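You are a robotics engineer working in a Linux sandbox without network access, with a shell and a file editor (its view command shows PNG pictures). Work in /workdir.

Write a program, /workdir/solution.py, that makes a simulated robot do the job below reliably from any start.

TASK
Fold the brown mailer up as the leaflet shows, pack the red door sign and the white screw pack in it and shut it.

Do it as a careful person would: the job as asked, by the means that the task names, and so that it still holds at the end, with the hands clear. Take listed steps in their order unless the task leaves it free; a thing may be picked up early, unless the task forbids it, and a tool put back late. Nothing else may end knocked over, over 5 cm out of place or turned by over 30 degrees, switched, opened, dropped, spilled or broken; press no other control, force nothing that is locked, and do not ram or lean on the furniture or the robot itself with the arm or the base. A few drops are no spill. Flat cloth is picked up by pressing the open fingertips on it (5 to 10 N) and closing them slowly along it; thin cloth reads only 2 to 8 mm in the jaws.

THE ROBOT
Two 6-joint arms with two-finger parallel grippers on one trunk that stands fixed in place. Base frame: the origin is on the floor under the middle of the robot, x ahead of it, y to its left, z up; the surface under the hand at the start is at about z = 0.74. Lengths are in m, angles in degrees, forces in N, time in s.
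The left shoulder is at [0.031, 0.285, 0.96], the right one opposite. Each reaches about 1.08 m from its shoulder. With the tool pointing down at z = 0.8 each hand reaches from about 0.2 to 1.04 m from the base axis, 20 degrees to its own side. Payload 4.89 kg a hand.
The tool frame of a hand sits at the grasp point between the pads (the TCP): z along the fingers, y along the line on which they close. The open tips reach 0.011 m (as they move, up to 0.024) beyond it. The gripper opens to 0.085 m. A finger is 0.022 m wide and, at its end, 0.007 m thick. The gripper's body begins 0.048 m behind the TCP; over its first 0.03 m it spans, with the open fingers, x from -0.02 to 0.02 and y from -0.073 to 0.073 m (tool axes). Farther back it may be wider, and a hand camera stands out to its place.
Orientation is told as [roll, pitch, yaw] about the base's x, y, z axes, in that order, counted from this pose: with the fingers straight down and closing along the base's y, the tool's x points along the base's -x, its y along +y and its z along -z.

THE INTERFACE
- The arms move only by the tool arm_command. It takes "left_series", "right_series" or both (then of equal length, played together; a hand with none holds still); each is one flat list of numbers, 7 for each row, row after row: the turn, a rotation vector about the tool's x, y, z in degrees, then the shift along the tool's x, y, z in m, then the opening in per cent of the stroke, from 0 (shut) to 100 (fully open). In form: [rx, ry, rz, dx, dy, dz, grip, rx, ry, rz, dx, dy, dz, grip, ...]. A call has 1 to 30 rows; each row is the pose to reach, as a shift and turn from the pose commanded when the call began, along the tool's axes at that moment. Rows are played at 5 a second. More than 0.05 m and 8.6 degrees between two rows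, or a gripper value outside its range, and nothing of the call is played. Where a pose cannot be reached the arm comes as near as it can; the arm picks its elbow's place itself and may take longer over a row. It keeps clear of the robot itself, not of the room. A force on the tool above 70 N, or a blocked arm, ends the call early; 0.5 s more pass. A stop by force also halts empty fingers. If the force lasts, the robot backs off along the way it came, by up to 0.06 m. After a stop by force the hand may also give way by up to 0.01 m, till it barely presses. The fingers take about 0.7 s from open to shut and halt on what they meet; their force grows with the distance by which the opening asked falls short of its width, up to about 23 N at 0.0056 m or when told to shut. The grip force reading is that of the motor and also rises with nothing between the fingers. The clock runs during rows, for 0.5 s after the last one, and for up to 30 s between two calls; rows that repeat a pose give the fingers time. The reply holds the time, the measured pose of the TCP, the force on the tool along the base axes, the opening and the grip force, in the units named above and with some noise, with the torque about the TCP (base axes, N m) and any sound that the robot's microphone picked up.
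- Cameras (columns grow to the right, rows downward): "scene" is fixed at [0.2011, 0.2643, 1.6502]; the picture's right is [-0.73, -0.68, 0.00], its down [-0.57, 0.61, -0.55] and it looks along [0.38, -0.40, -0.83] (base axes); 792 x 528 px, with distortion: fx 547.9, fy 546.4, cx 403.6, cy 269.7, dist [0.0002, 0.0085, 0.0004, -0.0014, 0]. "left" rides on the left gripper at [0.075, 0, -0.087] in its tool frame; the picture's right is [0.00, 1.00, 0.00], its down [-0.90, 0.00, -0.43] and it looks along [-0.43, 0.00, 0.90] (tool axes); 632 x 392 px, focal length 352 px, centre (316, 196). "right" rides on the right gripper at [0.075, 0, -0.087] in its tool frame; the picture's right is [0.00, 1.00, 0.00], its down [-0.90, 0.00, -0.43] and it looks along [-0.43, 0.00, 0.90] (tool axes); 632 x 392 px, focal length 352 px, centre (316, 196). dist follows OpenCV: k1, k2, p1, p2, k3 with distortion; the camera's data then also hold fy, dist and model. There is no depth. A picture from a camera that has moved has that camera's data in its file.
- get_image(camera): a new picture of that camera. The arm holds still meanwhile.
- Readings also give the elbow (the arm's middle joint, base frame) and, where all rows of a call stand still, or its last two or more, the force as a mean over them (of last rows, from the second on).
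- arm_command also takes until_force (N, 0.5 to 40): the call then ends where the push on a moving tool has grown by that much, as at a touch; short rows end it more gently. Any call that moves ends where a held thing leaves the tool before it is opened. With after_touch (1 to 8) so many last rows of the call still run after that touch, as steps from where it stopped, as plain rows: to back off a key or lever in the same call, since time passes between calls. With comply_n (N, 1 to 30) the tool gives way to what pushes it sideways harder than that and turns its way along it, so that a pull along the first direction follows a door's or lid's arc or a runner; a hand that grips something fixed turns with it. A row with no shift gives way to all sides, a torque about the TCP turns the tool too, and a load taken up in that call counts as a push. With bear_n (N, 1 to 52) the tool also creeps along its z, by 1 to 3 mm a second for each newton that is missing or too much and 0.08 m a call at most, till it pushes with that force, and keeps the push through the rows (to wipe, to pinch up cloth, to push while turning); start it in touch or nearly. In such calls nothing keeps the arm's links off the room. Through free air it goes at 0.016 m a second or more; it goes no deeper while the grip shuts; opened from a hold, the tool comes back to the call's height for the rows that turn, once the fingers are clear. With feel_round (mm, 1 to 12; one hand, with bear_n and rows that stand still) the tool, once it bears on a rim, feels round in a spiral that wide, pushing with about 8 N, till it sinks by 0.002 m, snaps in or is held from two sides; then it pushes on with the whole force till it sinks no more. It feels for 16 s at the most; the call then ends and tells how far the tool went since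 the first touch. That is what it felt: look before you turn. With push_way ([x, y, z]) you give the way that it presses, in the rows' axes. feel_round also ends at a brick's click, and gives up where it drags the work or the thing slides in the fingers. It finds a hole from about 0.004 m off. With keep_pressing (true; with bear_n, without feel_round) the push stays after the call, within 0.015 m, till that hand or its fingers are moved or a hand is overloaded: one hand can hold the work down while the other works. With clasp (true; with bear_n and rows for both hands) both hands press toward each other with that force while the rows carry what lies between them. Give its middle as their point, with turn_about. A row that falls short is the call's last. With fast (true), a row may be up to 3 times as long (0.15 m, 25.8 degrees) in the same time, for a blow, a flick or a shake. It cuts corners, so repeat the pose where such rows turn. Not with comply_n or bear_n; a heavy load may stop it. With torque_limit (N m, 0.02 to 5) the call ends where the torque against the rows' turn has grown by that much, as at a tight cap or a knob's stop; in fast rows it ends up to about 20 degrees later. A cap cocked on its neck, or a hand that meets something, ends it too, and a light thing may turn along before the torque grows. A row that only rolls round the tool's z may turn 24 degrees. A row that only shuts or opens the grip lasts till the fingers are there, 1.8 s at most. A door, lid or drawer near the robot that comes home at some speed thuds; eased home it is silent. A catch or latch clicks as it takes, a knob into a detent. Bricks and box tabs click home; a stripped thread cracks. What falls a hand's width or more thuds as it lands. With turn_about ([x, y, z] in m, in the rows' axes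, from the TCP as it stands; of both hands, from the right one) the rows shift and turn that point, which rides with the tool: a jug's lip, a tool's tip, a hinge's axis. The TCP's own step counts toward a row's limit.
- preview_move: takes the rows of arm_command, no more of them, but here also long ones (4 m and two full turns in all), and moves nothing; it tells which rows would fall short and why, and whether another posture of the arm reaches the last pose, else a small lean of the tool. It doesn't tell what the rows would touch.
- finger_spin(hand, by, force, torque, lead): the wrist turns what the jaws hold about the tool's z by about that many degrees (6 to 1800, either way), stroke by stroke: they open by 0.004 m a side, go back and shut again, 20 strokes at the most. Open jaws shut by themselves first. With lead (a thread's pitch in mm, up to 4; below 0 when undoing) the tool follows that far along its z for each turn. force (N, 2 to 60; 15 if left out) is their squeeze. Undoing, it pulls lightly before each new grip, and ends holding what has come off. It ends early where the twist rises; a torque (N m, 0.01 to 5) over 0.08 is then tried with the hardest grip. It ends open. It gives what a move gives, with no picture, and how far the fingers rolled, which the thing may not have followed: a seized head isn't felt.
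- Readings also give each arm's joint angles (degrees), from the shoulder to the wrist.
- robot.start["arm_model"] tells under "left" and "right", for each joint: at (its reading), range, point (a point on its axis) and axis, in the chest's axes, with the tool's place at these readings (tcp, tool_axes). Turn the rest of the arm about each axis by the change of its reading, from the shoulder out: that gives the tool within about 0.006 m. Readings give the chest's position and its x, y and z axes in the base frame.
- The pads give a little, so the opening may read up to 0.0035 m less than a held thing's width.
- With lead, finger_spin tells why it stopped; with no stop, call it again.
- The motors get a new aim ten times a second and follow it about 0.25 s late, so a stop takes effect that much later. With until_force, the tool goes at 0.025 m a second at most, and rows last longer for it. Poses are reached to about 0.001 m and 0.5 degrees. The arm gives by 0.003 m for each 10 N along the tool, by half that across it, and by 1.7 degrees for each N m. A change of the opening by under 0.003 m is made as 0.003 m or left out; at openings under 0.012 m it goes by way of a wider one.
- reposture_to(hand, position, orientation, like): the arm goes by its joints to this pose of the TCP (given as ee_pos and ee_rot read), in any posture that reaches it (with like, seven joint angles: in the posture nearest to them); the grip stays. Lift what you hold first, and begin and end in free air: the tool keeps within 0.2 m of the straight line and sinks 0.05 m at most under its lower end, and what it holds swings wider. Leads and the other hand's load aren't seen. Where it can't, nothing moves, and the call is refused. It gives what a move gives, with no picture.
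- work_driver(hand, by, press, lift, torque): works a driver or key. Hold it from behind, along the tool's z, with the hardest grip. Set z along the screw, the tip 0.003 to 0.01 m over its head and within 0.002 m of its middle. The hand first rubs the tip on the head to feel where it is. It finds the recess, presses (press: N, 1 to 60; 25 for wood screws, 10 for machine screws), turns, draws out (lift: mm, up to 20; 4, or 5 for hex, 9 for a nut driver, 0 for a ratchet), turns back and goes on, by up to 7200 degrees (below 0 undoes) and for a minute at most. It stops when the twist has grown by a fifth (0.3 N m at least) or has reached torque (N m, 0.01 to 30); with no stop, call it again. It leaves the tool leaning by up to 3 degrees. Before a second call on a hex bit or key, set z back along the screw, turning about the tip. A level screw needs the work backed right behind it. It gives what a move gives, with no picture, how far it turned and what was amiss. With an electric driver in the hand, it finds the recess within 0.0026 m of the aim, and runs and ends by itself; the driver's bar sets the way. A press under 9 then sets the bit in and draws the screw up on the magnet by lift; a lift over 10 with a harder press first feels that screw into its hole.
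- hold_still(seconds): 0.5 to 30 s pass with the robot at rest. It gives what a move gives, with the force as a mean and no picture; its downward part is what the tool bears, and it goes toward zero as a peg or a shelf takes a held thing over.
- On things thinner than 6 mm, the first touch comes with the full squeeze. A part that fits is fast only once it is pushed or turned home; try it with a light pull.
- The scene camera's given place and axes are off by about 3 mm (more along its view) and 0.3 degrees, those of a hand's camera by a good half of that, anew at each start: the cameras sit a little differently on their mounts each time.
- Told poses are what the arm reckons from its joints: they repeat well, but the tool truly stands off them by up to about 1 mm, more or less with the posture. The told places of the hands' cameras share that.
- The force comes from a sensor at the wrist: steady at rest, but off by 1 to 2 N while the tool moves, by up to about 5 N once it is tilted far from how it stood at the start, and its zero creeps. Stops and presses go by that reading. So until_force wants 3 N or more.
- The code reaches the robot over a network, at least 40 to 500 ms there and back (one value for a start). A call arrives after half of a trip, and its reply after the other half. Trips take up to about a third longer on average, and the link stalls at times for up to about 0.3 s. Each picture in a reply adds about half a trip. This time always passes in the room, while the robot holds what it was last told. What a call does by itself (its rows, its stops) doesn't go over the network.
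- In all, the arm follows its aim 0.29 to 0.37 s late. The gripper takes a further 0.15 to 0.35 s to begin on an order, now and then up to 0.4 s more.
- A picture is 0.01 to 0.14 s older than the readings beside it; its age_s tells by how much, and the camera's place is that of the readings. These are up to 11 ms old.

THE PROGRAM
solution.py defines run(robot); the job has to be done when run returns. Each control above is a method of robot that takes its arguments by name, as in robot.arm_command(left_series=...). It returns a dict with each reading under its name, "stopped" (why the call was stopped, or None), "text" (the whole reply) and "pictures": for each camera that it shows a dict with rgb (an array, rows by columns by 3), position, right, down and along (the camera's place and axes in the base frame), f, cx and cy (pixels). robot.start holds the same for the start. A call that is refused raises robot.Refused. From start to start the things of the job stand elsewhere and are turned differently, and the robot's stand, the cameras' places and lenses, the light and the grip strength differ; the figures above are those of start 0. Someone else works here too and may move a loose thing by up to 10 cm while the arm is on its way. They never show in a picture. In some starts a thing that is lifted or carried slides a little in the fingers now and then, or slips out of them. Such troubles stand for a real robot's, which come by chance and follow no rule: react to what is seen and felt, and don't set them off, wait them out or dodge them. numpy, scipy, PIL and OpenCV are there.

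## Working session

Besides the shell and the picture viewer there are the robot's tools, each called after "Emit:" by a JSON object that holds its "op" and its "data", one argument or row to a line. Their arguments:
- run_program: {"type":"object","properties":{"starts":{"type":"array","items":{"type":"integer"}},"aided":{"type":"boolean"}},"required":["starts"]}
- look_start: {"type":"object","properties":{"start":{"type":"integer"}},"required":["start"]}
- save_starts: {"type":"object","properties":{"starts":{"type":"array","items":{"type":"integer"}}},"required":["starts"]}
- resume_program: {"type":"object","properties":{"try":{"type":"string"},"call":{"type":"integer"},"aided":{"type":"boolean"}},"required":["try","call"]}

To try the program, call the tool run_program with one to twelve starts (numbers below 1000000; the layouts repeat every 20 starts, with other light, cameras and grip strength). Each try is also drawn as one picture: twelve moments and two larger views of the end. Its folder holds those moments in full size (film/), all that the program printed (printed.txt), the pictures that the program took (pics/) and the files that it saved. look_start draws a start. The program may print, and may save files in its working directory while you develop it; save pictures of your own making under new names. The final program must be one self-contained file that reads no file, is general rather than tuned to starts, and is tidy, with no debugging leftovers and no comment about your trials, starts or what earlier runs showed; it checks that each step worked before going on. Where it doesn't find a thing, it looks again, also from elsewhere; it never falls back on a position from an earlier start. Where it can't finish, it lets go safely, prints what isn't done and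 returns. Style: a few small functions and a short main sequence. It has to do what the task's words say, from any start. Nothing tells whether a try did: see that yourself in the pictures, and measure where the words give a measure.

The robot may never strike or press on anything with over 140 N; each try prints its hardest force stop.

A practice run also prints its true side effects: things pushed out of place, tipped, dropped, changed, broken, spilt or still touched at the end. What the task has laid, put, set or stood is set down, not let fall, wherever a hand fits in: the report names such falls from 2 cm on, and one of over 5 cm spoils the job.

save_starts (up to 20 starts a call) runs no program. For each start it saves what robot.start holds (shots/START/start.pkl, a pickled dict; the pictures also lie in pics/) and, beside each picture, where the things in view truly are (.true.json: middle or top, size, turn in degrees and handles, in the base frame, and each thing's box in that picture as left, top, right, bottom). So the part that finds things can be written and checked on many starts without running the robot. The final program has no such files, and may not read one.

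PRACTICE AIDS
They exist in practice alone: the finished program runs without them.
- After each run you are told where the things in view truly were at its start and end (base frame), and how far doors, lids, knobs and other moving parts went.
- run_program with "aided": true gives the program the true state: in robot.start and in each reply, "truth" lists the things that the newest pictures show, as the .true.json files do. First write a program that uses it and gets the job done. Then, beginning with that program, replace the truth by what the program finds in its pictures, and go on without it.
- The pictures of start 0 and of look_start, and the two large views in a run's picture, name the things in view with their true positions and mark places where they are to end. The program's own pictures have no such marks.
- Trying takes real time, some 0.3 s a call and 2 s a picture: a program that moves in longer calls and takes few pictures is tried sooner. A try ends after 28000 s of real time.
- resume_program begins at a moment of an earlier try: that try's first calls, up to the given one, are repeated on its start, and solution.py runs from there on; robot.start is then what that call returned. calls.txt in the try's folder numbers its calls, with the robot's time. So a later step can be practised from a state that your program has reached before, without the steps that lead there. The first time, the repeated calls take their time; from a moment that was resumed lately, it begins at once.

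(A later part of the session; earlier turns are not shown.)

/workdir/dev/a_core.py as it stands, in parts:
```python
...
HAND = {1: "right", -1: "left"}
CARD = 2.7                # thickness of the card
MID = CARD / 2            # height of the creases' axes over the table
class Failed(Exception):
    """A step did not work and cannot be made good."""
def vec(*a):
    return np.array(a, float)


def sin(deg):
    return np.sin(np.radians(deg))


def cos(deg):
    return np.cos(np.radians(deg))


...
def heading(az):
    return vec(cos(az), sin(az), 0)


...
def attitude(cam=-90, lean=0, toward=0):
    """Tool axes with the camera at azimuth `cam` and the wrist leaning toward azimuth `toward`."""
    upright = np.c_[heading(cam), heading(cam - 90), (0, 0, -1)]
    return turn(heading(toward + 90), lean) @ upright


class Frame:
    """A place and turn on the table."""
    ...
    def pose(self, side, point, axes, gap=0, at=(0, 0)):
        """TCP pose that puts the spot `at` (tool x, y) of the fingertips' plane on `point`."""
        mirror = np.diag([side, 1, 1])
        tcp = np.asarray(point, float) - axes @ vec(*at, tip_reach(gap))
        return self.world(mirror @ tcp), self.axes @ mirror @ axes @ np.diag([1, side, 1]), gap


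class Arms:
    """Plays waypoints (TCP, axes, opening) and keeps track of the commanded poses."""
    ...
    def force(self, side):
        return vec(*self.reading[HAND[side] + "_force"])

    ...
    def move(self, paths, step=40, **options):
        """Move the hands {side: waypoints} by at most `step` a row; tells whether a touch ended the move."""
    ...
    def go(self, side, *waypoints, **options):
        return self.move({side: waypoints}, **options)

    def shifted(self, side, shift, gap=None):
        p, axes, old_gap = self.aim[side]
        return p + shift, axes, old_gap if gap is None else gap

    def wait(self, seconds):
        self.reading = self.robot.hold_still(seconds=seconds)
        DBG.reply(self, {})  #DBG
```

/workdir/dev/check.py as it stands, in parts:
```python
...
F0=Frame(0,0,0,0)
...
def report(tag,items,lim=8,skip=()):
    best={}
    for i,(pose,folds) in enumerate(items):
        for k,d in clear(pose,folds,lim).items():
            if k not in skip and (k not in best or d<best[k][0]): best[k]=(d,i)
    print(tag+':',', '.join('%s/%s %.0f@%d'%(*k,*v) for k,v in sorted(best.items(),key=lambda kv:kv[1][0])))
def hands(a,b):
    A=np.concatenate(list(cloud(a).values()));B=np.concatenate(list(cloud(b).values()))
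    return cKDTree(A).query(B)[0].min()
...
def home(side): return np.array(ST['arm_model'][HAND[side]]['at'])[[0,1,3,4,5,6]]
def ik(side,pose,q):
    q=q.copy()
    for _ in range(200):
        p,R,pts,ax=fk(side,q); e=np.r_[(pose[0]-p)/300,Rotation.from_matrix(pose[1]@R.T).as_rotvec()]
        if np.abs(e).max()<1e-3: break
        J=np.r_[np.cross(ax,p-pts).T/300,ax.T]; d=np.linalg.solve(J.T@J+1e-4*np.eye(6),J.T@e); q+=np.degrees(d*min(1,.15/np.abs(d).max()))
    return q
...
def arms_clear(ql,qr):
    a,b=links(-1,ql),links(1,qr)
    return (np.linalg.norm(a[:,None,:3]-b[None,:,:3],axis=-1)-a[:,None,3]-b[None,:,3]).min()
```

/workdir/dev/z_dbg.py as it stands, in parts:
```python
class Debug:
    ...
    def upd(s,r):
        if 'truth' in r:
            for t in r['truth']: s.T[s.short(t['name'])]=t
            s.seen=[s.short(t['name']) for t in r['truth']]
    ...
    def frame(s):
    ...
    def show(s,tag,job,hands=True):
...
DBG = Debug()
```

```bash
cd /workdir; cat dev/b_model.py dev/z_dbg.py dev/check.py dev/t1.py
```

```text
# ---------------------------------------------------------------- the mailer's shape

def both_halves(outline):
    return outline + [(-u, v) for u, v in outline[::-1]]


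def build_panels():
    """Panels of the blank, parents first: name -> (parent, point of its crease, azimuth it extends to, outline)."""
    ear = [(95, 62), (145, 62), (148.5, 66), (148.5, 99), (123, 113), (95, 115)]
    panels = {
        "floor": (None, (0, 0), 0, both_halves([(98.3, -59), (98.3, 59)])),
        "front": ("floor", (0, -59), -90, both_halves([(5, -107), (12, -117.6), (95, -117.6), (95, -59)])),
        "back": ("floor", (0, 59), 90, both_halves([(95, 59), (95, 118)])),
        "lid": ("back", (0, 118), 90, both_halves([(87, 118), (87, 232.4)])),
        "tuck": ("lid", (0, 232.4), 90, both_halves([(82.5, 232.4), (82, 266), (76, 279), (64, 284.6)]))}
    for side, hand in HAND.items():
        for name, parent, u, outline in (
                ("front ear", "front", 95, [(u, -v) for u, v in ear]),
                ("back ear", "back", 95, ear),
                ("wing", "lid", 87, [(87, 120), (97, 122), (108, 128), (120, 140), (131, 157), (136.5, 168),
                                     (136.5, 208), (87, 226)]),
                ("outer", "floor", 98.3, [(98.3, -59.5), (157.4, -59.5), (157.4, 59.5), (98.3, 59.5)]),
                ("top", hand + " outer", 157.4, [(157.4, -57), (164.1, -57), (164.1, 57), (157.4, 57)]),
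                ("inner", hand + " top", 164.1, [(164.1, -56.5), (220, -53.5), (220, 53.5), (164.1, 56.5)])):
            panels[hand + " " + name] = (parent, (side * u, 0), 90 - 90 * side, [(side * a, b) for a, b in outline])
    return panels


PANELS = build_panels()


def placed_panels(folds):
    """Turn and shift of each panel in the mailer's frame, for these fold angles."""
    placed = {None: (np.eye(3), np.zeros(3))}
    for name, (parent, crease, az, _) in PANELS.items():
        axes, shift = placed[parent]
        fold, pivot = turn(heading(az - 90), folds.get(name, 0)), vec(*crease, MID)
        placed[name] = axes @ fold, shift + axes @ (pivot - fold @ pivot)
    del placed[None]
    return placed


class Debug:
    """practice only"""
    T = {}; seen = []; job = None
    NAMES = {'front wall':'front','back wall':'back','tuck flap':'tuck','lid':'lid'}
    def short(s,n):
        n=n.replace('brown mailer ','')
        return s.NAMES.get(n,n.replace(' lid wing',' wing').replace(' wall top',' top').replace(' wall',''))
    def upd(s,r):
        if 'truth' in r:
            for t in r['truth']: s.T[s.short(t['name'])]=t
            s.seen=[s.short(t['name']) for t in r['truth']]
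    def reply(s,arms,rows):
        s.upd(arms.reading)
        ex=[l[:150] for l in arms.reading['text'].split('\n') if not l.startswith(('clock','left_','right_','chest','left joints','right joints')) and 'as much as was asked' not in l and 'so far' not in l]
        if ex: print('   !',ex)
    def folds(s): return {n:s.T[n]['now'] for n in s.seen if 'now' in s.T[n]}
    def frame(s):
        m=s.T['brown mailer']; c=vec(*m['centre'])*1000; yaw=m['yaw']
        ns=[n for n in s.seen if n in PANELS and PANELS[n][0]=='floor' and n in s.T]
        pl=placed_panels({n:t['now'] for n,t in s.T.items() if 'now' in t})
        CEN={'front':(0,-59),'back':(0,59),'lid':(0,118),'tuck':(0,232.4)}
        for sd,h in HAND.items(): CEN.update({h+' outer':(sd*98.3,0),h+' top':(sd*157.4,0),h+' inner':(sd*164.1,0),h+' front ear':(sd*95,-89.2),h+' back ear':(sd*95,89.2)})
        P=[vec(0,0,0)];Q=[c]
        for n in s.seen:
            if n in CEN and (PANELS[n][0]=='floor' or PANELS[n][0] in s.seen) and abs(s.T[n]['pivot'][2]-.7415)<.002:
                P.append(pl[n][0]@vec(*CEN[n],MID)+pl[n][1]);Q.append(vec(*s.T[n]['pivot'])*1000)
        P=np.array(P)@[1,1j,0];Q=np.array(Q)@[1,1j,0]
        if len(P)>2:
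            y=np.degrees(np.angle(((Q-Q.mean())*np.conj(P-P.mean())).sum())); yaw=float(np.clip(y,yaw-.5,yaw+.5))
        o=(Q-P*np.exp(1j*np.radians(yaw))).mean()
        return Frame(o.real,o.imag,740,yaw)
    def show(s,tag,job,hands=True):
        if 'brown mailer' not in s.T: return
        f=job.box; a=job.arms; o=[tag,'t%.0f'%a.reading['clock']]
        if hands:
            for sd in (-1,1):
                p,R,g=a.measured(sd); o.append('%s%s F%s g%.0f'%(HAND[sd][0].upper(),f.local(p+R[:,2]*tip_reach(g)).round().astype(int).tolist(),(a.force(sd)@f.axes).round(1).tolist(),g))
        t=s.frame(); o.append('| d%s %.1f tilt%s'%(f.local(t.origin)[:2].round(1).tolist(),t.yaw-f.yaw,s.T['brown mailer']['tilt']))
        o.append(' '.join('%s=%.0f'%(''.join(w[0] for w in n.split()) if ' ' in n else n,v) for n,v in sorted(s.folds().items()) if abs(v)>1.4))
        print(*o)


DBG = Debug()
"""offline clearance checks: hand vs card, hand vs hand, arm links"""
import sys,pickle,numpy as np
ns={}
exec(open('/workdir/dev/a_core.py').read()+open('/workdir/dev/b_model.py').read(),ns); globals().update(ns)
from scipy.spatial import cKDTree
np.set_printoptions(precision=1,suppress=True,linewidth=200)
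def box(lo,hi,d=3):
    g=np.stack(np.meshgrid(*[np.linspace(a,b,max(2,int(abs(b-a)/d)+1)) for a,b in zip(lo,hi)],indexing='ij'),-1)
    m=np.ones(g.shape[:3],bool); m[1:-1,1:-1,1:-1]=0; return g[m]
def capsule(a,b,r,x,d=4):
    a,b=vec(*a),vec(*b); n=int(np.linalg.norm(b-a)/d)+2
    return np.array([(xx,*(a+(b-a)*t+r*vec(cos(k),sin(k)))) for t in np.linspace(0,1,n) for k in range(0,360,45) for xx in (-x,0,x)])
def hand_parts(gap):
    """tool coordinates"""
    z=tip_reach(gap); w=gap/2; P={}
    two=lambda p: np.r_[p,p*[1,-1,1]]
    P['pad']=two(np.r_[box((-11,w,z-38),(11,w+6.8,z-2.5),2.5),box((-11,w,z-2.5),(11,w+3.5,z),2.5)])
    P['holder']=two(box((-7.5,w+6.8,z-40),(7.5,w+13,z-6)))
    t=gap/85; top=(59+9*t**.5,-66-26*t)
    P['link']=two(np.r_[capsule((w+8,z-45),(w+26,z-51),6,14),capsule((w+26,z-51),top,6,13.5),capsule((w+8,z-45),(14,-85),6,19.5),capsule(top,(30,-92),6,8)])
    P['body']=np.r_[box((-15,-22,-62),(15,22,-49),4),box((-15,-42,-100),(15,42,-70),5),[(37.5*cos(a),37.5*sin(a),zz) for a in range(0,360,12) for zz in range(-190,-95,6)]]
    P['wrist']=np.array([(42*cos(a),42*sin(a),zz) for a in range(0,360,12) for zz in range(-305,-190,8)])
    P['backbox']=box((-53,-18,-135),(-30,18,-86),4)
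    P['camera']=np.r_[box((62,-14,-120),(98,14,-83),4),box((35,-6,-125),(62,6,-105),5)]
    return P
def poly_dist(p,poly):
    poly=np.array(poly,float); a=poly; b=np.roll(poly,-1,0); d=b-a
    t=np.clip(((p[:,None]-a)*d).sum(-1)/(d*d).sum(-1),0,1); dist=np.linalg.norm(p[:,None]-a-t[...,None]*d,axis=-1).min(1)
    cr=((a[:,1]>p[:,1:2])!=(b[:,1]>p[:,1:2]))&(p[:,:1]<a[:,0]+(p[:,1:2]-a[:,1])*d[:,0]/np.where(d[:,1]==0,1e-9,d[:,1]))
    return np.where(cr.sum(1)%2==1,0,dist)
F0=Frame(0,0,0,0)
def cloud(pose): return {k:v@pose[1].T+pose[0] for k,v in hand_parts(pose[2]).items()}
def clear(pose,folds,lim=10):
    out={}; C=cloud(pose)
    for k,P in C.items():
        if P[:,2].min()<lim: out['table',k]=P[:,2].min()
    for n,(R,t) in placed_panels(folds).items():
        if abs(R[2,2])>.999 and abs(t[2])<.5: continue
        for k,P in C.items():
            q=(P-t)@R; m=np.abs(q[:,2]-MID)<lim+2
            if m.any():
                d=np.hypot(poly_dist(q[m,:2],PANELS[n][3]),np.maximum(np.abs(q[m,2]-MID)-MID,0)).min()
                if d<lim: out[n,k]=d
    return out
def report(tag,items,lim=8,skip=()):
    best={}
    for i,(pose,folds) in enumerate(items):
        for k,d in clear(pose,folds,lim).items():
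            if k not in skip and (k not in best or d<best[k][0]): best[k]=(d,i)
    print(tag+':',', '.join('%s/%s %.0f@%d'%(*k,*v) for k,v in sorted(best.items(),key=lambda kv:kv[1][0])))
def hands(a,b):
    A=np.concatenate(list(cloud(a).values()));B=np.concatenate(list(cloud(b).values()))
    return cKDTree(A).query(B)[0].min()
ST=pickle.load(open('/workdir/shots/0/start.pkl','rb'))
def fk(side,q):
    m=ST['arm_model'][HAND[side]]; R=np.eye(3);t=np.zeros(3);pts=[];axs=[]
    for i in (0,1,3,4,5,6):
        p=vec(*m['point'][i])*1000+[0,0,960]; ax=vec(*m['axis'][i]); ax/=np.linalg.norm(ax)
        pts.append(R@p+t);axs.append(R@ax); Q=turn(ax,q[len(pts)-1]-m['at'][i]); t=t+R@(p-Q@p);R=R@Q
    return R@(vec(*m['tcp'])*1000+[0,0,960])+t,R@np.array(m['tool_axes']).T,np.array(pts),np.array(axs)
def home(side): return np.array(ST['arm_model'][HAND[side]]['at'])[[0,1,3,4,5,6]]
def ik(side,pose,q):
    q=q.copy()
    for _ in range(200):
        p,R,pts,ax=fk(side,q); e=np.r_[(pose[0]-p)/300,Rotation.from_matrix(pose[1]@R.T).as_rotvec()]
        if np.abs(e).max()<1e-3: break
        J=np.r_[np.cross(ax,p-pts).T/300,ax.T]; d=np.linalg.solve(J.T@J+1e-4*np.eye(6),J.T@e); q+=np.degrees(d*min(1,.15/np.abs(d).max()))
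    return q
def links(side,q):
    p,R,pts,ax=fk(side,q); seg=lambda a,b,r:[(*(a+(b-a)*t),r) for t in np.linspace(0,1,12)]
    w2=pts[4]; w3=p-R[:,2]*242
    return np.array(seg(pts[1],pts[2],58)+seg(pts[2],pts[3],45)+seg(pts[3],w2,43)+seg(w2+(w2-pts[3])*.0,w3,43)+seg(w2,w2+(w2-w3)*.25,43)+seg(w3-R[:,2]*25,p-R[:,2]*110,42))
def arms_clear(ql,qr):
    a,b=links(-1,ql),links(1,qr)
    return (np.linalg.norm(a[:,None,:3]-b[None,:,:3],axis=-1)-a[:,None,3]-b[None,:,3]).min()
from check import *
P=F0.pose
flat={'tuck':27,'front':27,'left top':14,'left inner':14,'right top':14,'right inner':14}
H=attitude(180,30,180)
def sweep(th):
    n=vec(0,-sin(th),cos(th)); e=vec(0,cos(th),sin(th)); c=vec(65,59,MID)+e*200
    return P(1,c+[0,11,-np.interp(th,[70,110],[27,-3])],attitude(-90,50,0))
report('W sweep',[(sweep(t),{**flat,'back':t-3.5}) for t in range(10,161,10)])
report('H1',[(P(-1,(30,-20,CARD),attitude(0,30,0),50,(11,0)),{**flat,'back':t}) for t in range(10,100,10)])
report('H2',[(P(-1,(150,-32,CARD),attitude(0,30,0),30,(11,0)),{**flat,'back':t}) for t in range(50,165,10)])
for az,ln in ((-10,35),(-20,35),(-15,45)):
  report('Hfront',[(P(-1,(30,25,CARD+1),attitude(-90,ln,az),0),{**flat,'back':90,'front':t}) for t in range(30,170,10)])
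for cam,az,ln,g in ((0,-20,30,0),(0,-30,30,0),(-20,-20,30,0),(-30,-30,30,20)):
  report('Hfront2',[(P(-1,(30,20,CARD),attitude(cam,ln,az),g,(11,0)),{**flat,'back':90,'front':t}) for t in range(30,170,10)])
```

```bash
cd /workdir; cat dev/rect.py dev/lib1.py dev/e1.py; ls shots/3 shots/3/pics; cat shots/3/pics/000_scene.true.json
```

```text
import cv2,numpy as np,json
def load(p):
    c=json.load(open(p+'.json')); c={k:(np.array(v) if isinstance(v,list) else v) for k,v in c.items()}; c['rgb']=cv2.imread(p+'.png')[...,::-1].copy(); return c
def project(c,P):
    d=P-c['position']; z=d@c['along']; x=d@c['right']/z; y=d@c['down']/z
    if 'dist' in c:
        k1,k2,p1,p2,k3=c['dist']; r=x*x+y*y; f=1+k1*r+k2*r*r+k3*r**3
        x,y=x*f+2*p1*x*y+p2*(r+2*x*x),y*f+p1*(r+2*y*y)+2*p2*x*y
    return np.stack([c['cx']+c['f']*x,c['cy']+c.get('fy',c['f'])*y],-1)
def rect(c,cen,yaw,z,ur,vr,s):
    a=np.radians(yaw);U,V=np.meshgrid(np.arange(ur[0],ur[1],s),np.arange(vr[1],vr[0],-s))
    P=np.stack([cen[0]+U*np.cos(a)-V*np.sin(a),cen[1]+U*np.sin(a)+V*np.cos(a),U*0+z],-1)
    q=project(c,P).astype(np.float32)
    return cv2.remap(c['rgb'],q[...,0],q[...,1],cv2.INTER_CUBIC)
import numpy as np, cv2, json
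from scipy.spatial.transform import Rotation as Rot, Slerp
np.set_printoptions(precision=4,suppress=True,linewidth=200)
A=lambda *a: np.array(a,float)
R0=np.diag([-1.,1,-1])
def rpy(r,p,y): return Rot.from_euler('xyz',[r,p,y],degrees=True).as_matrix()@R0
def rot(ax,d): return Rot.from_euler(ax,d,degrees=True).as_matrix()
sin=lambda d: np.sin(np.radians(d)); cos=lambda d: np.cos(np.radians(d))
class Bot:
    def __init__(s,robot):
        s.r=robot; s.last=robot.start; s.cmd={}; s.g={}; s.T={}
        if 'left_ee_pos' not in s.last: s.last=robot.hold_still(seconds=0.5)
        for h in ('left','right'):
            s.cmd[h]=s.pose(h); s.g[h]=float(np.clip(s.last[h+'_width']/0.085*100,0,100))
            if s.g[h]<3: s.g[h]=0
        s.upd(s.last)
    def upd(s,r):
        for t in r.get('truth',[]): s.T[t['name'].replace('brown mailer ','')]=t
        s.seen=[t['name'].replace('brown mailer ','') for t in r.get('truth',[])]
    def frame(s):
        m=s.T['brown mailer']; s.c=A(*m['centre'][:2],0.74); s.M=rot('z',m['yaw'])
        est=[]
        for n,uv in (('left inner wall',(-.1932,0)),('right inner wall',(.1932,0)),('tuck flap',(0,.2586)),('lid',(0,.1754))):
            if n in s.seen and abs(s.T[n]['now'])<1 and np.abs(s.T[n]['centre'][2]-.741)<.002:
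                d=np.array(s.T[n]['centre'])-s.c; est.append((np.degrees(np.arctan2(d[1],d[0])-np.arctan2(uv[1],uv[0]))-m['yaw']+180)%360-180)
        if est and abs(np.mean(est))<.8: s.M=rot('z',m['yaw']+np.mean(est))
    def pose(s,h): return np.array(s.last[h+'_ee_pos']),rpy(*s.last[h+'_ee_rot'])
    def ori(s,spin=0,az=0,tilt=0):
        """spin 0: jaws close along u, camera toward -v. The wrist leans by tilt toward azimuth az (0=+u, 90=+v)."""
        return s.M@rot('z',az)@rot('y',tilt)@rot('z',-az)@rot('z',90+spin)@R0
    def P(s,uvh,R,g=0,off=(0,0,24)):
        return (s.c+s.M@A(*uvh)/1000-R@A(*off)/1000,R,g)
    def where(s,h,off=(0,0,24)):
        p,R=s.pose(h); return ((p+R@A(*off)/1000-s.c)@s.M*1000).round(1)
    def F(s,h): return (np.array(s.last[h+'_force'])@s.M).round(1)
    def go(s,step=0.04,ang=8,**kw):
        T={h:kw.pop(h) for h in ('left','right') if h in kw}
        T={h:(w if isinstance(w,list) else [w]) for h,w in T.items()}
        N=max(len(w) for w in T.values())
        T={h:w+[w[-1]]*(N-len(w)) for h,w in T.items()}
        rows={h:[] for h in T}; prev={h:s.cmd[h] for h in T}
        for k in range(N):
            n=1
            for h in T:
                p,R,g=T[h][k]; p0,Q=prev[h]
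                n=max(n,int(np.ceil(np.linalg.norm(p-p0)/step-1e-6)),int(np.ceil(np.degrees(Rot.from_matrix(Q.T@R).magnitude())/ang-1e-6)))
            for h in T:
                p,R,g=T[h][k]; p0,Q=prev[h]; rv=Rot.from_matrix(Q.T@R).as_rotvec()
                rows[h]+=[(p0+(p-p0)*i/n,Q@Rot.from_rotvec(rv*i/n).as_matrix(),g) for i in range(1,n+1)]
                prev[h]=(p,R)
        n=len(rows[h])
        for i in range(0,n,30):
            ser={}
            for h in T:
                p0,Q=s.cmd[h]
                ser[h+'_series']=[float(v) for p,R,g in rows[h][i:i+30] for v in (*Rot.from_matrix(Q.T@R).as_rotvec(degrees=True),*(Q.T@(p-p0)),g)]
            s.last=s.r.arm_command(**ser,**kw); s.upd(s.last)
            for h in T:
                p,R,g=rows[h][i:i+30][-1]; s.g[h]=g
                s.cmd[h]=s.pose(h) if s.last['stopped'] or 'bear_n' in kw else (np.array(p),R)
            extra=[l for l in s.last['text'].split('\n') if not l.startswith(('clock','left_','right_','chest','left joints','right joints'))]
            extra=[l[:110] for l in extra if 'as much as was asked' not in l and 'so far' not in l]
            if extra: print('   !',extra)
            if s.last['stopped']: break
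        return s.last
    def show(s,tag='',parts=None):
        m=s.T['brown mailer']
        print(tag,'t%.0f'%s.last['clock'],*['%s %s F%s w%.1f'%(h[0].upper(),s.where(h),s.F(h),s.last[h+'_width']*1000) for h in ('left','right')],'| box',((np.array(m['centre'])-s.c)@s.M*1000).round(0),m['yaw'],m['tilt'],
          {''.join(w[0] for w in n.split()):s.T[n]['now'] for n in s.seen if 'now' in s.T[n] and abs(s.T[n]['now'])>.4})
    def pic(s,c):
        r=s.r.get_image(camera=c); s.upd(r); return r['pictures'][c]
    def lookat(s,target,az,el,dist,g=100,roll=0):
        """pose whose camera sees target (mailer mm) from azimuth az, elevation el; camera above the fingers"""
        d=-A(cos(el)*cos(az),cos(el)*sin(az),sin(el)); r=np.cross(d,[0,0,1.]); r/=np.linalg.norm(r); dn=np.cross(d,r)
        C=np.c_[r,dn,d]@rot('z',roll); Ct=np.c_[[0,1,0],[-.9027,0,-.4303],[-.4303,0,.9027]]
        R=s.M@C@Ct.T; cam=s.c+s.M@(A(*target)-d*dist)/1000
        return (cam-R@A(.075,0,-.087),R,g)
def run(robot):
    b=Bot(robot); b.pic('right'); b.c=A(.4865,-.0845,.74); b.M=rot('z',-88.2)
    nm='right front ear'
    def sh(t): print(t,b.where('right',o)[[0,2]],b.F('right')[[0,2]],b.T[nm]['now'],b.T['front wall']['now'])
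    def wait(t): b.last=robot.hold_still(seconds=t); b.upd(b.last)
    RR,g,o=b.ori(90,0,25),0,(-11,0,23.8)
    v=-82
    P=lambda u,h: b.P((u,v,h),RR,g,o)
    b.go(right=[P(165,45),P(160,14)],step=.01)
    wait(2); sh('free')
    for th,T in ((120,0),(120,0),(120,5),(120,30),(120,30)):
        w=[P(150,14),P(125,18)]+[P(95+35*cos(t)+1.5*sin(t),max(35*sin(t)+1.4-1.5*cos(t),0)) for t in np.linspace(60,th,6)]
        b.go(right=w,step=.01)
        if T: wait(T)
        sh('to%d wait%d'%(th,T))
        b.go(right=w[::-1],step=.01); sh('   released')
    # bend back
    R2=b.ori(90,0,0); o=(11,0,23.8)
    Q=lambda u,h: b.P((u,v,h),R2,g,o)
    b.go(right=[P(170,80),Q(90,80),Q(90,40)])
    for th in (45,30,15,2):
        w=[Q(95+38*cos(t)-1.5*sin(t),38*sin(t)+1.4+1.5*cos(t)) for t in np.linspace(90,th,6)]
        b.go(right=w,step=.01); wait(2); sh('back to%d'%th)
        b.go(right=w[::-1],step=.01); sh('   released')
    wait(20); sh('later')
shots/3:
pics
start.pkl

shots/3/pics:
000_left.json
000_left.png
000_left.true.json
000_right.json
000_right.png
000_right.true.json
000_scene.json
000_scene.png
000_scene.true.json
{"time_s": 0.0, "things": [{"name": "brown mailer", "centre": [0.486, -0.084, 0.741], "size": [0.196, 0.118, 0.003], "yaw": -88.0, "tilt": 0, "foot_top_z": [0.74, 0.743], "box": [362, 222, 444, 308]}, {"name": "red door sign", "centre": [0.502, 0.289, 0.748], "size": [0.13, 0.052, 0.016], "yaw": 66.0, "tilt": 0, "foot_top_z": [0.74, 0.756], "box": [279, 358, 336, 403]}, {"name": "brown mailer inside", "top": [0.49, -0.084, 0.743], "size": [0.152, 0.091], "yaw": -88.0}, {"name": "white screw pack", "centre": [0.503, -0.363, 0.748], "size": [0.06, 0.04, 0.017], "yaw": -127.0, "tilt": 0, "foot_top_z": [0.74, 0.757], "box": [447, 168, 474, 189]}, {"name": "brown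 mailer right inner wall", "centre": [0.491, -0.278, 0.741], "handles": [[0.492, -0.299, 0.741]], "moves": "turns", "axis": [-1.0, -0.03, 0.0], "pivot": [0.491, -0.248, 0.741], "now": 0.0, "shut_open": [90.0, 0.0], "box": [422, 187, 467, 226]}, {"name": "brown mailer right wall top", "centre": [0.491, -0.245, 0.741], "moves": "turns", "axis": [-1.0, -0.03, 0.0], "pivot": [0.49, -0.242, 0.741], "now": 0.0, "shut_open": [90.0, 0.0], "box": [420, 203, 456, 229]}, {"name": "brown mailer left lid wing", "centre": [0.66, 0.029, 0.741], "handles": [[0.671, 0.05, 0.741]], "moves": "turns", "axis": [1.0, 0.03, 0.0], "pivot": [0.657, 0.007, 0.741], "now": 0.0, "shut_open": [90.0, 0.0], "box": [307, 243, 346, 271]}, {"name": "brown mailer right outer wall", "centre": [0.49, -0.212, 0.741], "moves": "turns", "axis": [-1.0, -0.03, 0.0], "pivot": [0.489, -0.183, 0.741], "now": -0.0, "shut_open": [90.0, 0.0], "box": [406, 204, 456, 247]}, {"name": "brown mailer right back ear", "centre": [0.577, -0.203, 0.741], "handles": [[0.573, -0.224, 0.741]], "moves": "turns", "axis": [-1.0, -0.03, 0.0], "pivot": [0.578, -0.177, 0.741], "now": 0.0, "shut_open": [90.0, 0.0], "box": [388, 198, 415, 222]}, {"name": "brown mailer left back ear", "centre": [0.57, 0.039, 0.741], "handles": [[0.565, 0.06, 0.741]], "moves": "turns", "axis": [1.0, 0.03, 0.0], "pivot": [0.573, 0.013, 0.741], "now": 0.0, "shut_open": [90.0, 0.0], "box": [338, 269, 362, 297]}, {"name": "brown mailer left inner wall", "centre": [0.481, 0.109, 0.741], "handles": [[0.48, 0.13, 0.741]], "moves": "turns", "axis": [1.0, 0.03, 0.0], "pivot": [0.482, 0.08, 0.741], "now": 0.0, "shut_open": [90.0, 0.0], "box": [336, 304, 384, 348]}, {"name": "brown mailer right front ear", "centre": [0.402, -0.208, 0.741], "handles": [[0.407, -0.229, 0.741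]], "moves": "turns", "axis": [-1.0, -0.03, 0.0], "pivot": [0.4, -0.182, 0.741], "now": -0.0, "shut_open": [90.0, 0.0], "box": [444, 233, 468, 260]}, {"name": "brown mailer right lid wing", "centre": [0.666, -0.188, 0.741], "handles": [[0.679, -0.208, 0.741]], "moves": "turns", "axis": [-1.0, -0.03, 0.0], "pivot": [0.662, -0.167, 0.741], "now": 0.0, "shut_open": [90.0, 0.0], "box": [353, 180, 387, 212]}, {"name": "brown mailer left wall top", "centre": [0.482, 0.076, 0.741], "moves": "turns", "axis": [1.0, 0.03, 0.0], "pivot": [0.482, 0.073, 0.741], "now": 0.0, "shut_open": [90.0, 0.0], "box": [348, 302, 385, 330]}, {"name": "brown mailer left outer wall", "centre": [0.483, 0.044, 0.741], "moves": "turns", "axis": [1.0, 0.03, 0.0], "pivot": [0.483, 0.014, 0.741], "now": -0.0, "shut_open": [90.0, 0.0], "box": [348, 283, 400, 328]}, {"name": "orange t-shirt", "centre": [0.647, -0.69, 0.775], "corners": [[0.539, -0.622, 0.744], [0.619, -0.79, 0.746], [0.75, -0.753, 0.747], [0.686, -0.605, 0.75]], "top_z": 0.867, "own_corners": [[0.567, -0.685, 0.742], [0.642, -0.667, 0.741], [0.664, -0.788, 0.741], [0.587, -0.617, 0.743]], "lies_open": 0.17, "neck": [0.739, -0.742, 0.742], "box": [454, 27, 516, 101]}]}
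```

View /workdir/start0/pics/000_scene.png

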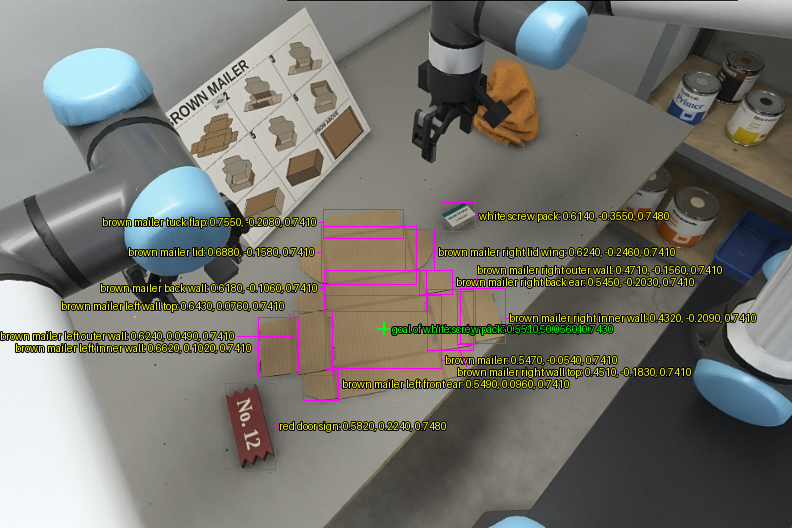

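```bash
cd /workdir; ls pics start0/pics; ls runs/012_start3 runs/012_start3/*/; cat runs/010_start3/printed.txt | head -80
```

```text
pics:
a.png
b.png
m0.png
m1.png
m2.png
m3.png
m4.png

start0/pics:
000_left.json
000_left.png
000_right.json
000_right.png
000_scene.json
000_scene.png
runs/012_start3:
calls.txt
film
film.png
pics
printed.txt
solution.py

runs/012_start3/film/:
00_17s.png
01_24s.png
02_36s.png
03_45s.png
04_51s.png
05_81s.png
06_118s.png
07_125s.png
08_132s.png
09_142s.png
10_173s.png
11_173s.png

runs/012_start3/pics/:
016_right.json
016_right.png
edge [150.3   0.3] [4.1 0.1] 0.3 0.0
edge [150.2   0.3] [8.3 0.5] 0.3 0.0
th10 [149.5   9.4] [7.4 0.7] 9.8 0.0
th20 [147.5  18.2] [8.  1.9] 19.4 0.0
th30 [143.4  27.6] [8.4 4.4] 29.8 0.0
th45 [134.4  39.2] [7.  6.2] 45.1 0.0
th60 [122.6  48.6] [5.3 7.8] 60.8 0.0
released [149.7  40.1] [-0.9  0.4] 27.4 0.0
to75 [105.7  38.7] [0.1 0.1] 26.9 0.0
   released [140.1  26.6] [-0.3  0.7] 25.5 0.0
to90 [95.1 40.5] [0.4 0.3] 25.5 0.0
   released [140.1  26.3] [-0.3  0.5] 25.4 0.0
to105 [84.7 43.4] [ 0.  -0.1] 25.4 0.0
   released [140.3  26.4] [-0.4  0.5] 25.4 0.0
to120 [75.3 39.2] [0.4 0.2] 25.4 0.0
   released [140.1  26.5] [-0.7  0.6] 25.4 0.0
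to135 [66.6 32.9] [0.1 0.6] 25.4 0.0
   released [139.8  26.4] [-0.3  0.5] 25.4 0.0
to150 [60.6 24.1] [0.  0.6] 25.4 0.0
   released [140.5  26.7] [-0.3  0.1] 25.4 0.0
later [140.6  26.7] [-0.6  0.4] 25.4 0.1
```

```bash
cd /workdir/dev; cat > t2.py <<'EOF'
from check import *
P=F0.pose
def arc(c,az,r,th): 
    return vec(*c,MID)+heading(az)*(r*cos(th)+MID*sin(th))+vec(0,0,r*sin(th)-MID*cos(th))
H=P(-1,(-15,30,CARD),attitude(0,30,0),30,(11,0))
# back stage 1
it=[(P(1,arc((20,59),90,225.6,t),attitude(-90),0,(11,0)),{'back':t}) for t in range(0,61,10)]
report('B1 lifter',it); report('B1 holder',[(H,f) for p,f in it]); print([int(hands(H,p)) for p,f in it])
# front
it=[(P(1,arc((25,-59),-90,np.interp(t,[55,90],[58.6,46]),t),attitude(-90,np.interp(t,[55,120],[0,25]),-90),0,(-11,0)),{'back':27,'front':t}) for t in range(0,161,10)]
report('F lifter',it); report('F holder',[(H,f) for p,f in it]); print([int(hands(H,p)) for p,f in it])
ql=ik(-1,Frame(480,-80,740,-90).pose(-1,(-15,30,CARD),attitude(0,30,0),30,(11,0)),home(-1)); print(ql)
W=Frame(480,-80,740,-90); q=home(1)
for t in range(0,161,20):
    q=ik(1,W.pose(1,arc((25,-59),-90,np.interp(t,[55,90],[58.6,46]),t),attitude(-90,np.interp(t,[55,120],[0,25]),-90),0,(-11,0)),q); print(t,q,int(arms_clear(ql,q)))
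for t in range(0,61,20):
    q=ik(1,W.pose(1,arc((20,59),90,225.6,t),attitude(-90),0,(11,0)),q); print(t,q,int(arms_clear(ql,q)))
# back stage 2
for hp,g in (((185,0),80),((180,-10),60),((175,0),80)):
  H2=P(-1,(*hp,CARD),attitude(0,20,0),g,(11,0))
  report('B2 holder',[(H2,{'back':t,'front':88}) for t in range(30,156,10)])
it=[(P(1,arc((0,59),90,np.interp(t,[30,80,110],[215,200,150]),t),attitude(-90,np.interp(t,[30,110,150],[25,25,0]),90),0,(11,0)),{'back':t,'front':88}) for t in range(30,156,10)]
report('B2 sweeper',it); print([int(hands(H2,p)) for p,f in it])
EOF
python3 t2.py
```

```text
B1 lifter: table/pad 0@0, tuck/pad 0@6, tuck/holder 5@1, table/holder 6@0
B1 holder: table/pad 3@0, back/holder 4@6, back/link 5@6, lid/link 5@6, back/pad 7@6
[99, 106, 119, 125, 114, 106, 100]
F lifter: table/pad 0@0, front/pad 0@1, front/holder 2@7, table/holder 6@0
F holder: front/link 2@14, table/pad 3@0, front/holder 5@16, back/holder 6@0, back/pad 7@0
[41, 44, 48, 51, 54, 53, 47, 40, 34, 29, 25, 21, 19, 14, 10, 7, 6]
[ 28.1  40.5 107.3 163.   63.8 -58.4]
0 [ 29.   19.4 135.5 154.9  90.   29. ] 88
20 [ 28.8  16.2 134.6 150.8  90.   28.8] 88
40 [ 28.2  14.  132.9 146.9  90.   28.2] 83
60 [ 27.7  13.2 131.8 146.7  90.9  27.7] 76
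80 [ 28.7  14.8 134.  157.2  94.6  28.4] 73
100 [ 30.   17.9 136.3 169.3  98.5  28.9] 72
120 [ 31.3  22.9 138.  182.7 102.7  28.8] 69
140 [ 30.3  25.4 136.9 184.2 102.3  27.9] 56
160 [ 29.7  28.3 136.  186.3 102.1  27.4] 48
0 [ 14.2  53.2  68.9 122.2  90.   14.2] 124
20 [ 14.5  46.3  69.5 115.8  90.   14.5] 145
40 [ 15.3  37.8  73.9 111.7  90.   15.3] 163
60 [ 16.6  28.3  81.5 109.7  90.   16.6] 135
B2 holder: table/pad 3@0
B2 holder: table/pad 3@0
B2 holder: table/pad 3@0, left back ear/pad 6@12
B2 sweeper: tuck/pad 0@0, tuck/holder 0@0, lid/pad 0@7, lid/holder 6@7
[243, 233, 222, 212, 193, 176, 159, 138, 120, 111, 106, 101, 99]
```

```bash
cd /workdir/dev; cat > d_steps.py <<'EOF'


# ---------------------------------------------------------------- folding

def on_arc(crease, az, radius, angle):
    """Point on the outer face of a panel that extends toward `az` when flat and is folded by `angle`."""
    return (vec(*crease, MID) + heading(az) * (radius * cos(angle) + MID * sin(angle))
            + vec(0, 0, radius * sin(angle) - MID * cos(angle)))


def park(job, *sides):
    """Raise the hands and set them beside the mailer."""
    paths = {}
    for side in sides:
        p, axes, gap = job.arms.aim[side]
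        rest = job.box.pose(side, (260, -40, 200), attitude(), gap)
        paths[side] = [(vec(p[0], p[1], max(p[2], job.box.origin[2] + 140)), axes, gap), rest]
    job.arms.move(paths)


def hold_down(job, side, point, axes, gap, force=30):
    """Press the card on the table with both fingertips."""
    arms = job.arms
    p, tool, _ = job.box.pose(side, point, axes, gap, (11, 0))
    arms.go(side, (p + vec(0, 0, 120), tool, gap), (p + vec(0, 0, 8), tool, gap))
    free = arms.force(side)
    give = tool @ (vec(0.2, 0.2, 0.42) * (tool.T @ vec(0, 0, -force)))
    arms.go(side, (p, tool, gap), (p + give, tool, gap), step=4)
    DBG.show("hold", job)  #DBG
    if (arms.force(side) - free)[2] < force / 2:
        raise Failed("the holding hand does not bear on the card")


def let_go(job, side):
    job.arms.go(side, job.arms.shifted(side, vec(0, 0, 25)), step=8)


def push_until(job, side, way, force, reach, step=1.0):
    """Creep along `way` till the push has grown by `force`; gives the distance gone."""
    arms = job.arms
    free = arms.force(side)
    for gone in np.arange(step, reach, step):
        arms.go(side, arms.shifted(side, way * step))
        DBG.show(" creep", job)  #DBG
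        if (free - arms.force(side)) @ way > force:
            return gone
    raise Failed("nothing was felt where the card should be")


def take_edge(job, side, crease, az, length, axes, spot, force):
    """Set the side of the shut fingers against a flat panel's edge; gives the radius that keeps this push."""
    arms = job.arms
    start = job.box.pose(side, vec(*crease, 2.5) + heading(az) * (length + 5), axes, 0, spot)
    arms.go(side, (start[0] + vec(0, 0, 100), *start[1:]), (start[0] + vec(0, 0, 8), *start[1:]))
    arms.go(side, start, start, step=4)
    floor = 2.5 - push_until(job, side, vec(0, 0, -1), 1.5, 6, 0.7)
    inward = -job.box.axes @ (heading(az) * (side, 1, 1))
    return length + 5 - push_until(job, side, inward, force, 14), floor


def lift_lid(job):
    """Raise back wall, lid and tuck flap as one, so that a finger gets behind them."""
    hold_down(job, -1, (0, -15, CARD), attitude(0, 30, 0), 50)
    radius, floor = take_edge(job, 1, (0, 59), 90, 225.6, attitude(), (11, 0), 5)
    for angle in (3, 6, 10, 15, 20, 30, 40, 50, 60):
        job.arms.go(1, job.box.pose(1, on_arc((0, 59), 90, radius - angle / 60, angle) + vec(0, 0, floor), attitude(), 0, (11, 0)), step=10)
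        DBG.show("lid %d" % angle, job)  #DBG
    job.arms.go(1, job.box.pose(1, on_arc((0, 59), 90, radius + 20, 35), attitude(), 0, (11, 0)), step=20)
    DBG.show("released", job)  #DBG
    job.arms.go(1, job.box.pose(1, (200, 230, 200), attitude()))
    let_go(job, -1)
    park(job, 1)


def raise_front(job):
    """Fold the front wall far over, so that it springs back to upright."""
    hold_down(job, -1, (-22, 28, CARD), attitude(15, 30, 15), 30, 35)
    radius, floor = take_edge(job, 1, (24, -59), -90, 58.6, attitude(), (-11, 0), 12)

    def at(angle, r):
        lean = attitude(-90, np.interp(angle, (55, 120), (0, 28)), -50)
        return job.box.pose(1, on_arc((24, -59), -90, r, angle) + vec(0, 0, floor), lean, 0, (-11, 0))
    for angle in (5, 10, 15, 20, 30, 40, 55, 70, 90, 110, 130, 145, 155):
        job.arms.go(1, at(angle, np.interp(angle, (55, 90), (radius, 46))), step=5)
        DBG.show("front %d" % angle, job)  #DBG
    job.arms.wait(8)
    job.arms.go(1, *[at(angle, 46) for angle in (135, 115, 95, 75)], step=8)
    DBG.show("released", job)  #DBG
    let_go(job, -1)
    park(job, 1)
EOF
cat > m_truth.py <<'EOF'


class Job:
    def __init__(self, robot):
        self.robot, self.arms = robot, Arms(robot)
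        DBG.upd(robot.start)
        self.box = DBG.frame() if 'brown mailer' in DBG.T else None

    def picture(self, cam):
        r = self.robot.get_image(camera=cam); DBG.upd(r)
        return r["pictures"][cam]

    def look(self, side=1):
        if self.box is None:
            self.picture('scene'); self.box = DBG.frame()
        self.arms.go(side, self.box.pose(side, (40, -60, 300), attitude(-90, 22, -90), self.arms.aim[side][2]))
        self.picture(HAND[side]); self.box = DBG.frame()
        DBG.show('look', self)
EOF
cat > r1.py <<'EOF'


def run(robot):
    job = Job(robot)
    park(job, -1, 1)
    job.look()
    lift_lid(job)
    job.box = DBG.frame()
    raise_front(job)
    DBG.show('end', job)
EOF
cat > mk.sh <<'EOF'
#!/bin/bash
# usage: mk.sh parts...
cd /workdir/dev; cat a_core.py b_model.py "$@" z_dbg.py > ../solution.py; python3 -m py_compile ../solution.py && wc -l ../solution.py
EOF
chmod +x mk.sh; ./mk.sh d_steps.py m_truth.py r1.py
```

```text
342 ../solution.py
```

Emit:
{"op": "run_program", "data": {
  "starts": [3],
  "aided": true
}}

```text
start 3: the program crashed; ended at 48 s after 32 calls; force stops 0; side effects: none; picture: runs/013_start3/film.png
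truly, at the start (base frame, m): brown mailer middle [0.486, -0.084, 0.741], turned -88.0 degrees; red door sign middle [0.502, 0.289, 0.748], turned 66.0 degrees; brown mailer inside top [0.49, -0.084, 0.743], turned -88.0 degrees; white screw pack middle [0.503, -0.363, 0.748], turned -127.0 degrees; brown mailer right inner wall middle [0.491, -0.278, 0.741], turned to 0.0 degrees (shut 90.0, open 0.0); brown mailer right wall top middle [0.491, -0.245, 0.741], turned to 0.0 degrees (shut 90.0, open 0.0); brown mailer left lid wing middle [0.66, 0.029, 0.741], turned to 0.0 degrees (shut 90.0, open 0.0); brown mailer right outer wall middle [0.49, -0.212, 0.741], turned to -0.0 degrees (shut 90.0, open 0.0); brown mailer right back ear middle [0.577, -0.203, 0.741], turned to 0.0 degrees (shut 90.0, open 0.0); brown mailer left back ear middle [0.57, 0.039, 0.741], turned to 0.0 degrees (shut 90.0, open 0.0); brown mailer left inner wall middle [0.481, 0.109, 0.741], turned to 0.0 degrees (shut 90.0, open 0.0); brown mailer right front ear middle [0.402, -0.208, 0.741], turned to -0.0 degrees (shut 90.0, open 0.0); brown mailer right lid wing middle [0.666, -0.188, 0.741], turned to 0.0 degrees (shut 90.0, open 0.0); brown mailer left wall top middle [0.482, 0.076, 0.741], turned to 0.0 degrees (shut 90.0, open 0.0); brown mailer left outer wall middle [0.483, 0.044, 0.741], turned to -0.0 degrees (shut 90.0, open 0.0); orange t-shirt middle [0.647, -0.69, 0.775], its own corners (two of the hem, then the upper outer ends) [[0.567, -0.685, 0.742], [0.642, -0.667, 0.741], [0.664, -0.788, 0.741], [0.587, -0.617, 0.743]], the middle of its top edge [0.739, -0.742, 0.742], 17% lying open
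truly, at the end (base frame, m): brown mailer middle [0.486, -0.086, 0.741], turned -88.0 degrees; red door sign middle [0.502, 0.289, 0.748], turned 66.0 degrees; white screw pack middle [0.503, -0.363, 0.748], turned -127.0 degrees; brown mailer front wall middle [0.398, -0.088, 0.742], turned to 0.1 degrees (shut 90.0, open 0.0); brown mailer back wall middle [0.575, -0.083, 0.742], turned to 0.7 degrees (shut 90.0, open 0.0); brown mailer right outer wall middle [0.49, -0.214, 0.742], turned to 0.0 degrees (shut 90.0, open 0.0); brown mailer right front ear middle [0.403, -0.209, 0.742], turned to 0.0 degrees (shut 90.0, open 0.0); brown mailer left front ear middle [0.396, 0.033, 0.742], turned to 0.0 degrees (shut 90.0, open 0.0); brown mailer right back ear middle [0.577, -0.204, 0.742], turned to 0.0 degrees (shut 90.0, open 0.0); brown mailer left back ear middle [0.57, 0.038, 0.742], turned to 0.0 degrees (shut 90.0, open 0.0); brown mailer right wall top middle [0.491, -0.247, 0.742], turned to -0.0 degrees (shut 90.0, open 0.0); brown mailer lid middle [0.662, -0.081, 0.742], turned to -1.0 degrees (shut 90.0, open 0.0); brown mailer right inner wall middle [0.492, -0.279, 0.742], turned to -0.0 degrees (shut 90.0, open 0.0); brown mailer left inner wall middle [0.481, 0.107, 0.742], turned to -0.0 degrees (shut 90.0, open 0.0); brown mailer right lid wing middle [0.666, -0.189, 0.742], turned to -0.0 degrees (shut 90.0, open 0.0); brown mailer left lid wing middle [0.66, 0.028, 0.742], turned to -0.0 degrees (shut 90.0, open 0.0)
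truly, parts that move: brown mailer right inner wall turns from 90 (shut) to 0 (open) degrees: 0 at the start, 0 to 0 on the way, -0 at the end; brown mailer right wall top turns from 90 (shut) to 0 (open) degrees: 0 at the start, 0 to 0 on the way, -0 at the end; brown mailer left lid wing turns from 90 (shut) to 0 (open) degrees: 0 at the start, 0 to 0 on the way, -0 at the end; brown mailer right outer wall turns from 90 (shut) to 0 (open) degrees: -0 at the start, -0 to -0 on the way, 0 at the end; brown mailer right back ear turns from 90 (shut) to 0 (open) degrees: 0 at the start, 0 to 0 on the way, 0 at the end; brown mailer left back ear turns from 90 (shut) to 0 (open) degrees: 0 at the start, 0 to 0 on the way, 0 at the end; brown mailer left inner wall turns from 90 (shut) to 0 (open) degrees: 0 at the start, 0 to 0 on the way, -0 at the end; brown mailer right front ear turns from 90 (shut) to 0 (open) degrees: -0 at the start, -0 to -0 on the way, 0 at the end
| d[1.1, 0.1] 0.0 tilt0 
 creep t28 L[11, -14, 8] F[-8.2, -2.8, 25.9] g52 R[0, 297, 0] F[0.4, 4.9, 2.5] g0 | d[1.1, 0.1] 0.0 tilt0 
 creep t29 L[11, -14, 8] F[-7.9, -3.0, 25.8] g52 R[0, 297, 0] F[-1.3, 7.1, 1.5] g0 | d[1.1, 0.1] 0.0 tilt0 
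lid 3 t30 L[11, -14, 8] F[-8.2, -2.5, 25.6] g52 R[0, 296, 10] F[0.1, 8.3, 0.2] g0 | d[1.0, 0.0] 0.0 tilt0 lid=2
lid 6 t31 L[11, -14, 8] F[-7.6, -3.2, 26.1] g52 R[0, 295, 23] F[0.0, 7.7, 0.5] g0 | d[1.1, -0.0] 0.0 tilt0 back=3 lid=4
lid 10 t32 L[11, -14, 8] F[-7.5, -2.9, 25.7] g52 R[0, 293, 38] F[0.2, 6.5, 0.4] g0 | d[1.2, -0.1] 0.1 tilt0 back=5 lid=6
lid 15 t34 L[11, -14, 8] F[-7.3, -2.7, 25.5] g52 R[0, 289, 57] F[-0.5, 6.2, 0.7] g0 | d[1.2, -0.1] 0.1 tilt0 back=8 lid=9 tuck=2
lid 20 t35 L[11, -14, 8] F[-7.8, -2.7, 25.2] g52 R[1, 282, 76] F[-0.1, 6.7, 1.4] g0 | d[1.2, -0.0] 0.1 tilt0 back=10 lid=12 tuck=4
lid 30 t37 L[11, -14, 8] F[-7.1, -2.6, 25.6] g52 R[1, 264, 111] F[-0.2, 0.7, -0.4] g0 | d[1.2, 0.0] 0.1 tilt0 
lid 40 t38 L[11, -14, 8] F[-7.6, -2.6, 25.2] g52 R[0, 242, 142] F[-0.3, -0.1, 0.4] g0 | d[1.2, 0.0] 0.1 tilt0 
lid 50 t40 L[11, -14, 8] F[-7.4, -2.3, 24.9] g52 R[0, 214, 170] F[0.3, 0.7, 0.2] g0 | d[1.2, 0.0] 0.0 tilt0 
lid 60 t41 L[11, -14, 8] F[-7.0, -2.3, 25.1] g52 R[0, 182, 192] F[0.0, 0.7, 0.4] g0 | d[1.2, 0.0] 0.0 tilt0 
released t44 L[11, -14, 8] F[-6.9, -3.5, 26.2] g52 R[0, 271, 141] F[-0.3, -0.1, 0.2] g0 | d[1.2, 0.0] 0.1 tilt0 
   ! ['stopped in row 4 (left hand): the held thing left the tool; the commanded pose is now the measured one']
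Traceback (most recent call last):
  File "solution.py", line 294, in run
    lift_lid(job)
    ~~~~~~~~^^^^^
  File "solution.py", line 250, in lift_lid
    let_go(job, -1)
    ~~~~~~^^^^^^^^^
  File "solution.py", line 214, in let_go
    job.arms.go(side, job.arms.shifted(side, vec(0, 0, 25)), step=8)
    ~~~~~~~~~~~^^^^^^^^^^^^^^^^^^^^^^^^^^^^^^^^^^^^^^^^^^^^^^^^^^^^^
  File "solution.py", line 129, in go
    return self.move({side: waypoints}, **options)
           ~~~~~~~~~^^^^^^^^^^^^^^^^^^^^^^^^^^^^^^
  File "solution.py", line 125, in move
    raise Failed("a move was stopped: %s" % self.reading["stopped"])
<run_path>.Failed: a move was stopped: stopped in row 4 (left hand): the held thing left the tool; the commanded pose is now the measured one
```

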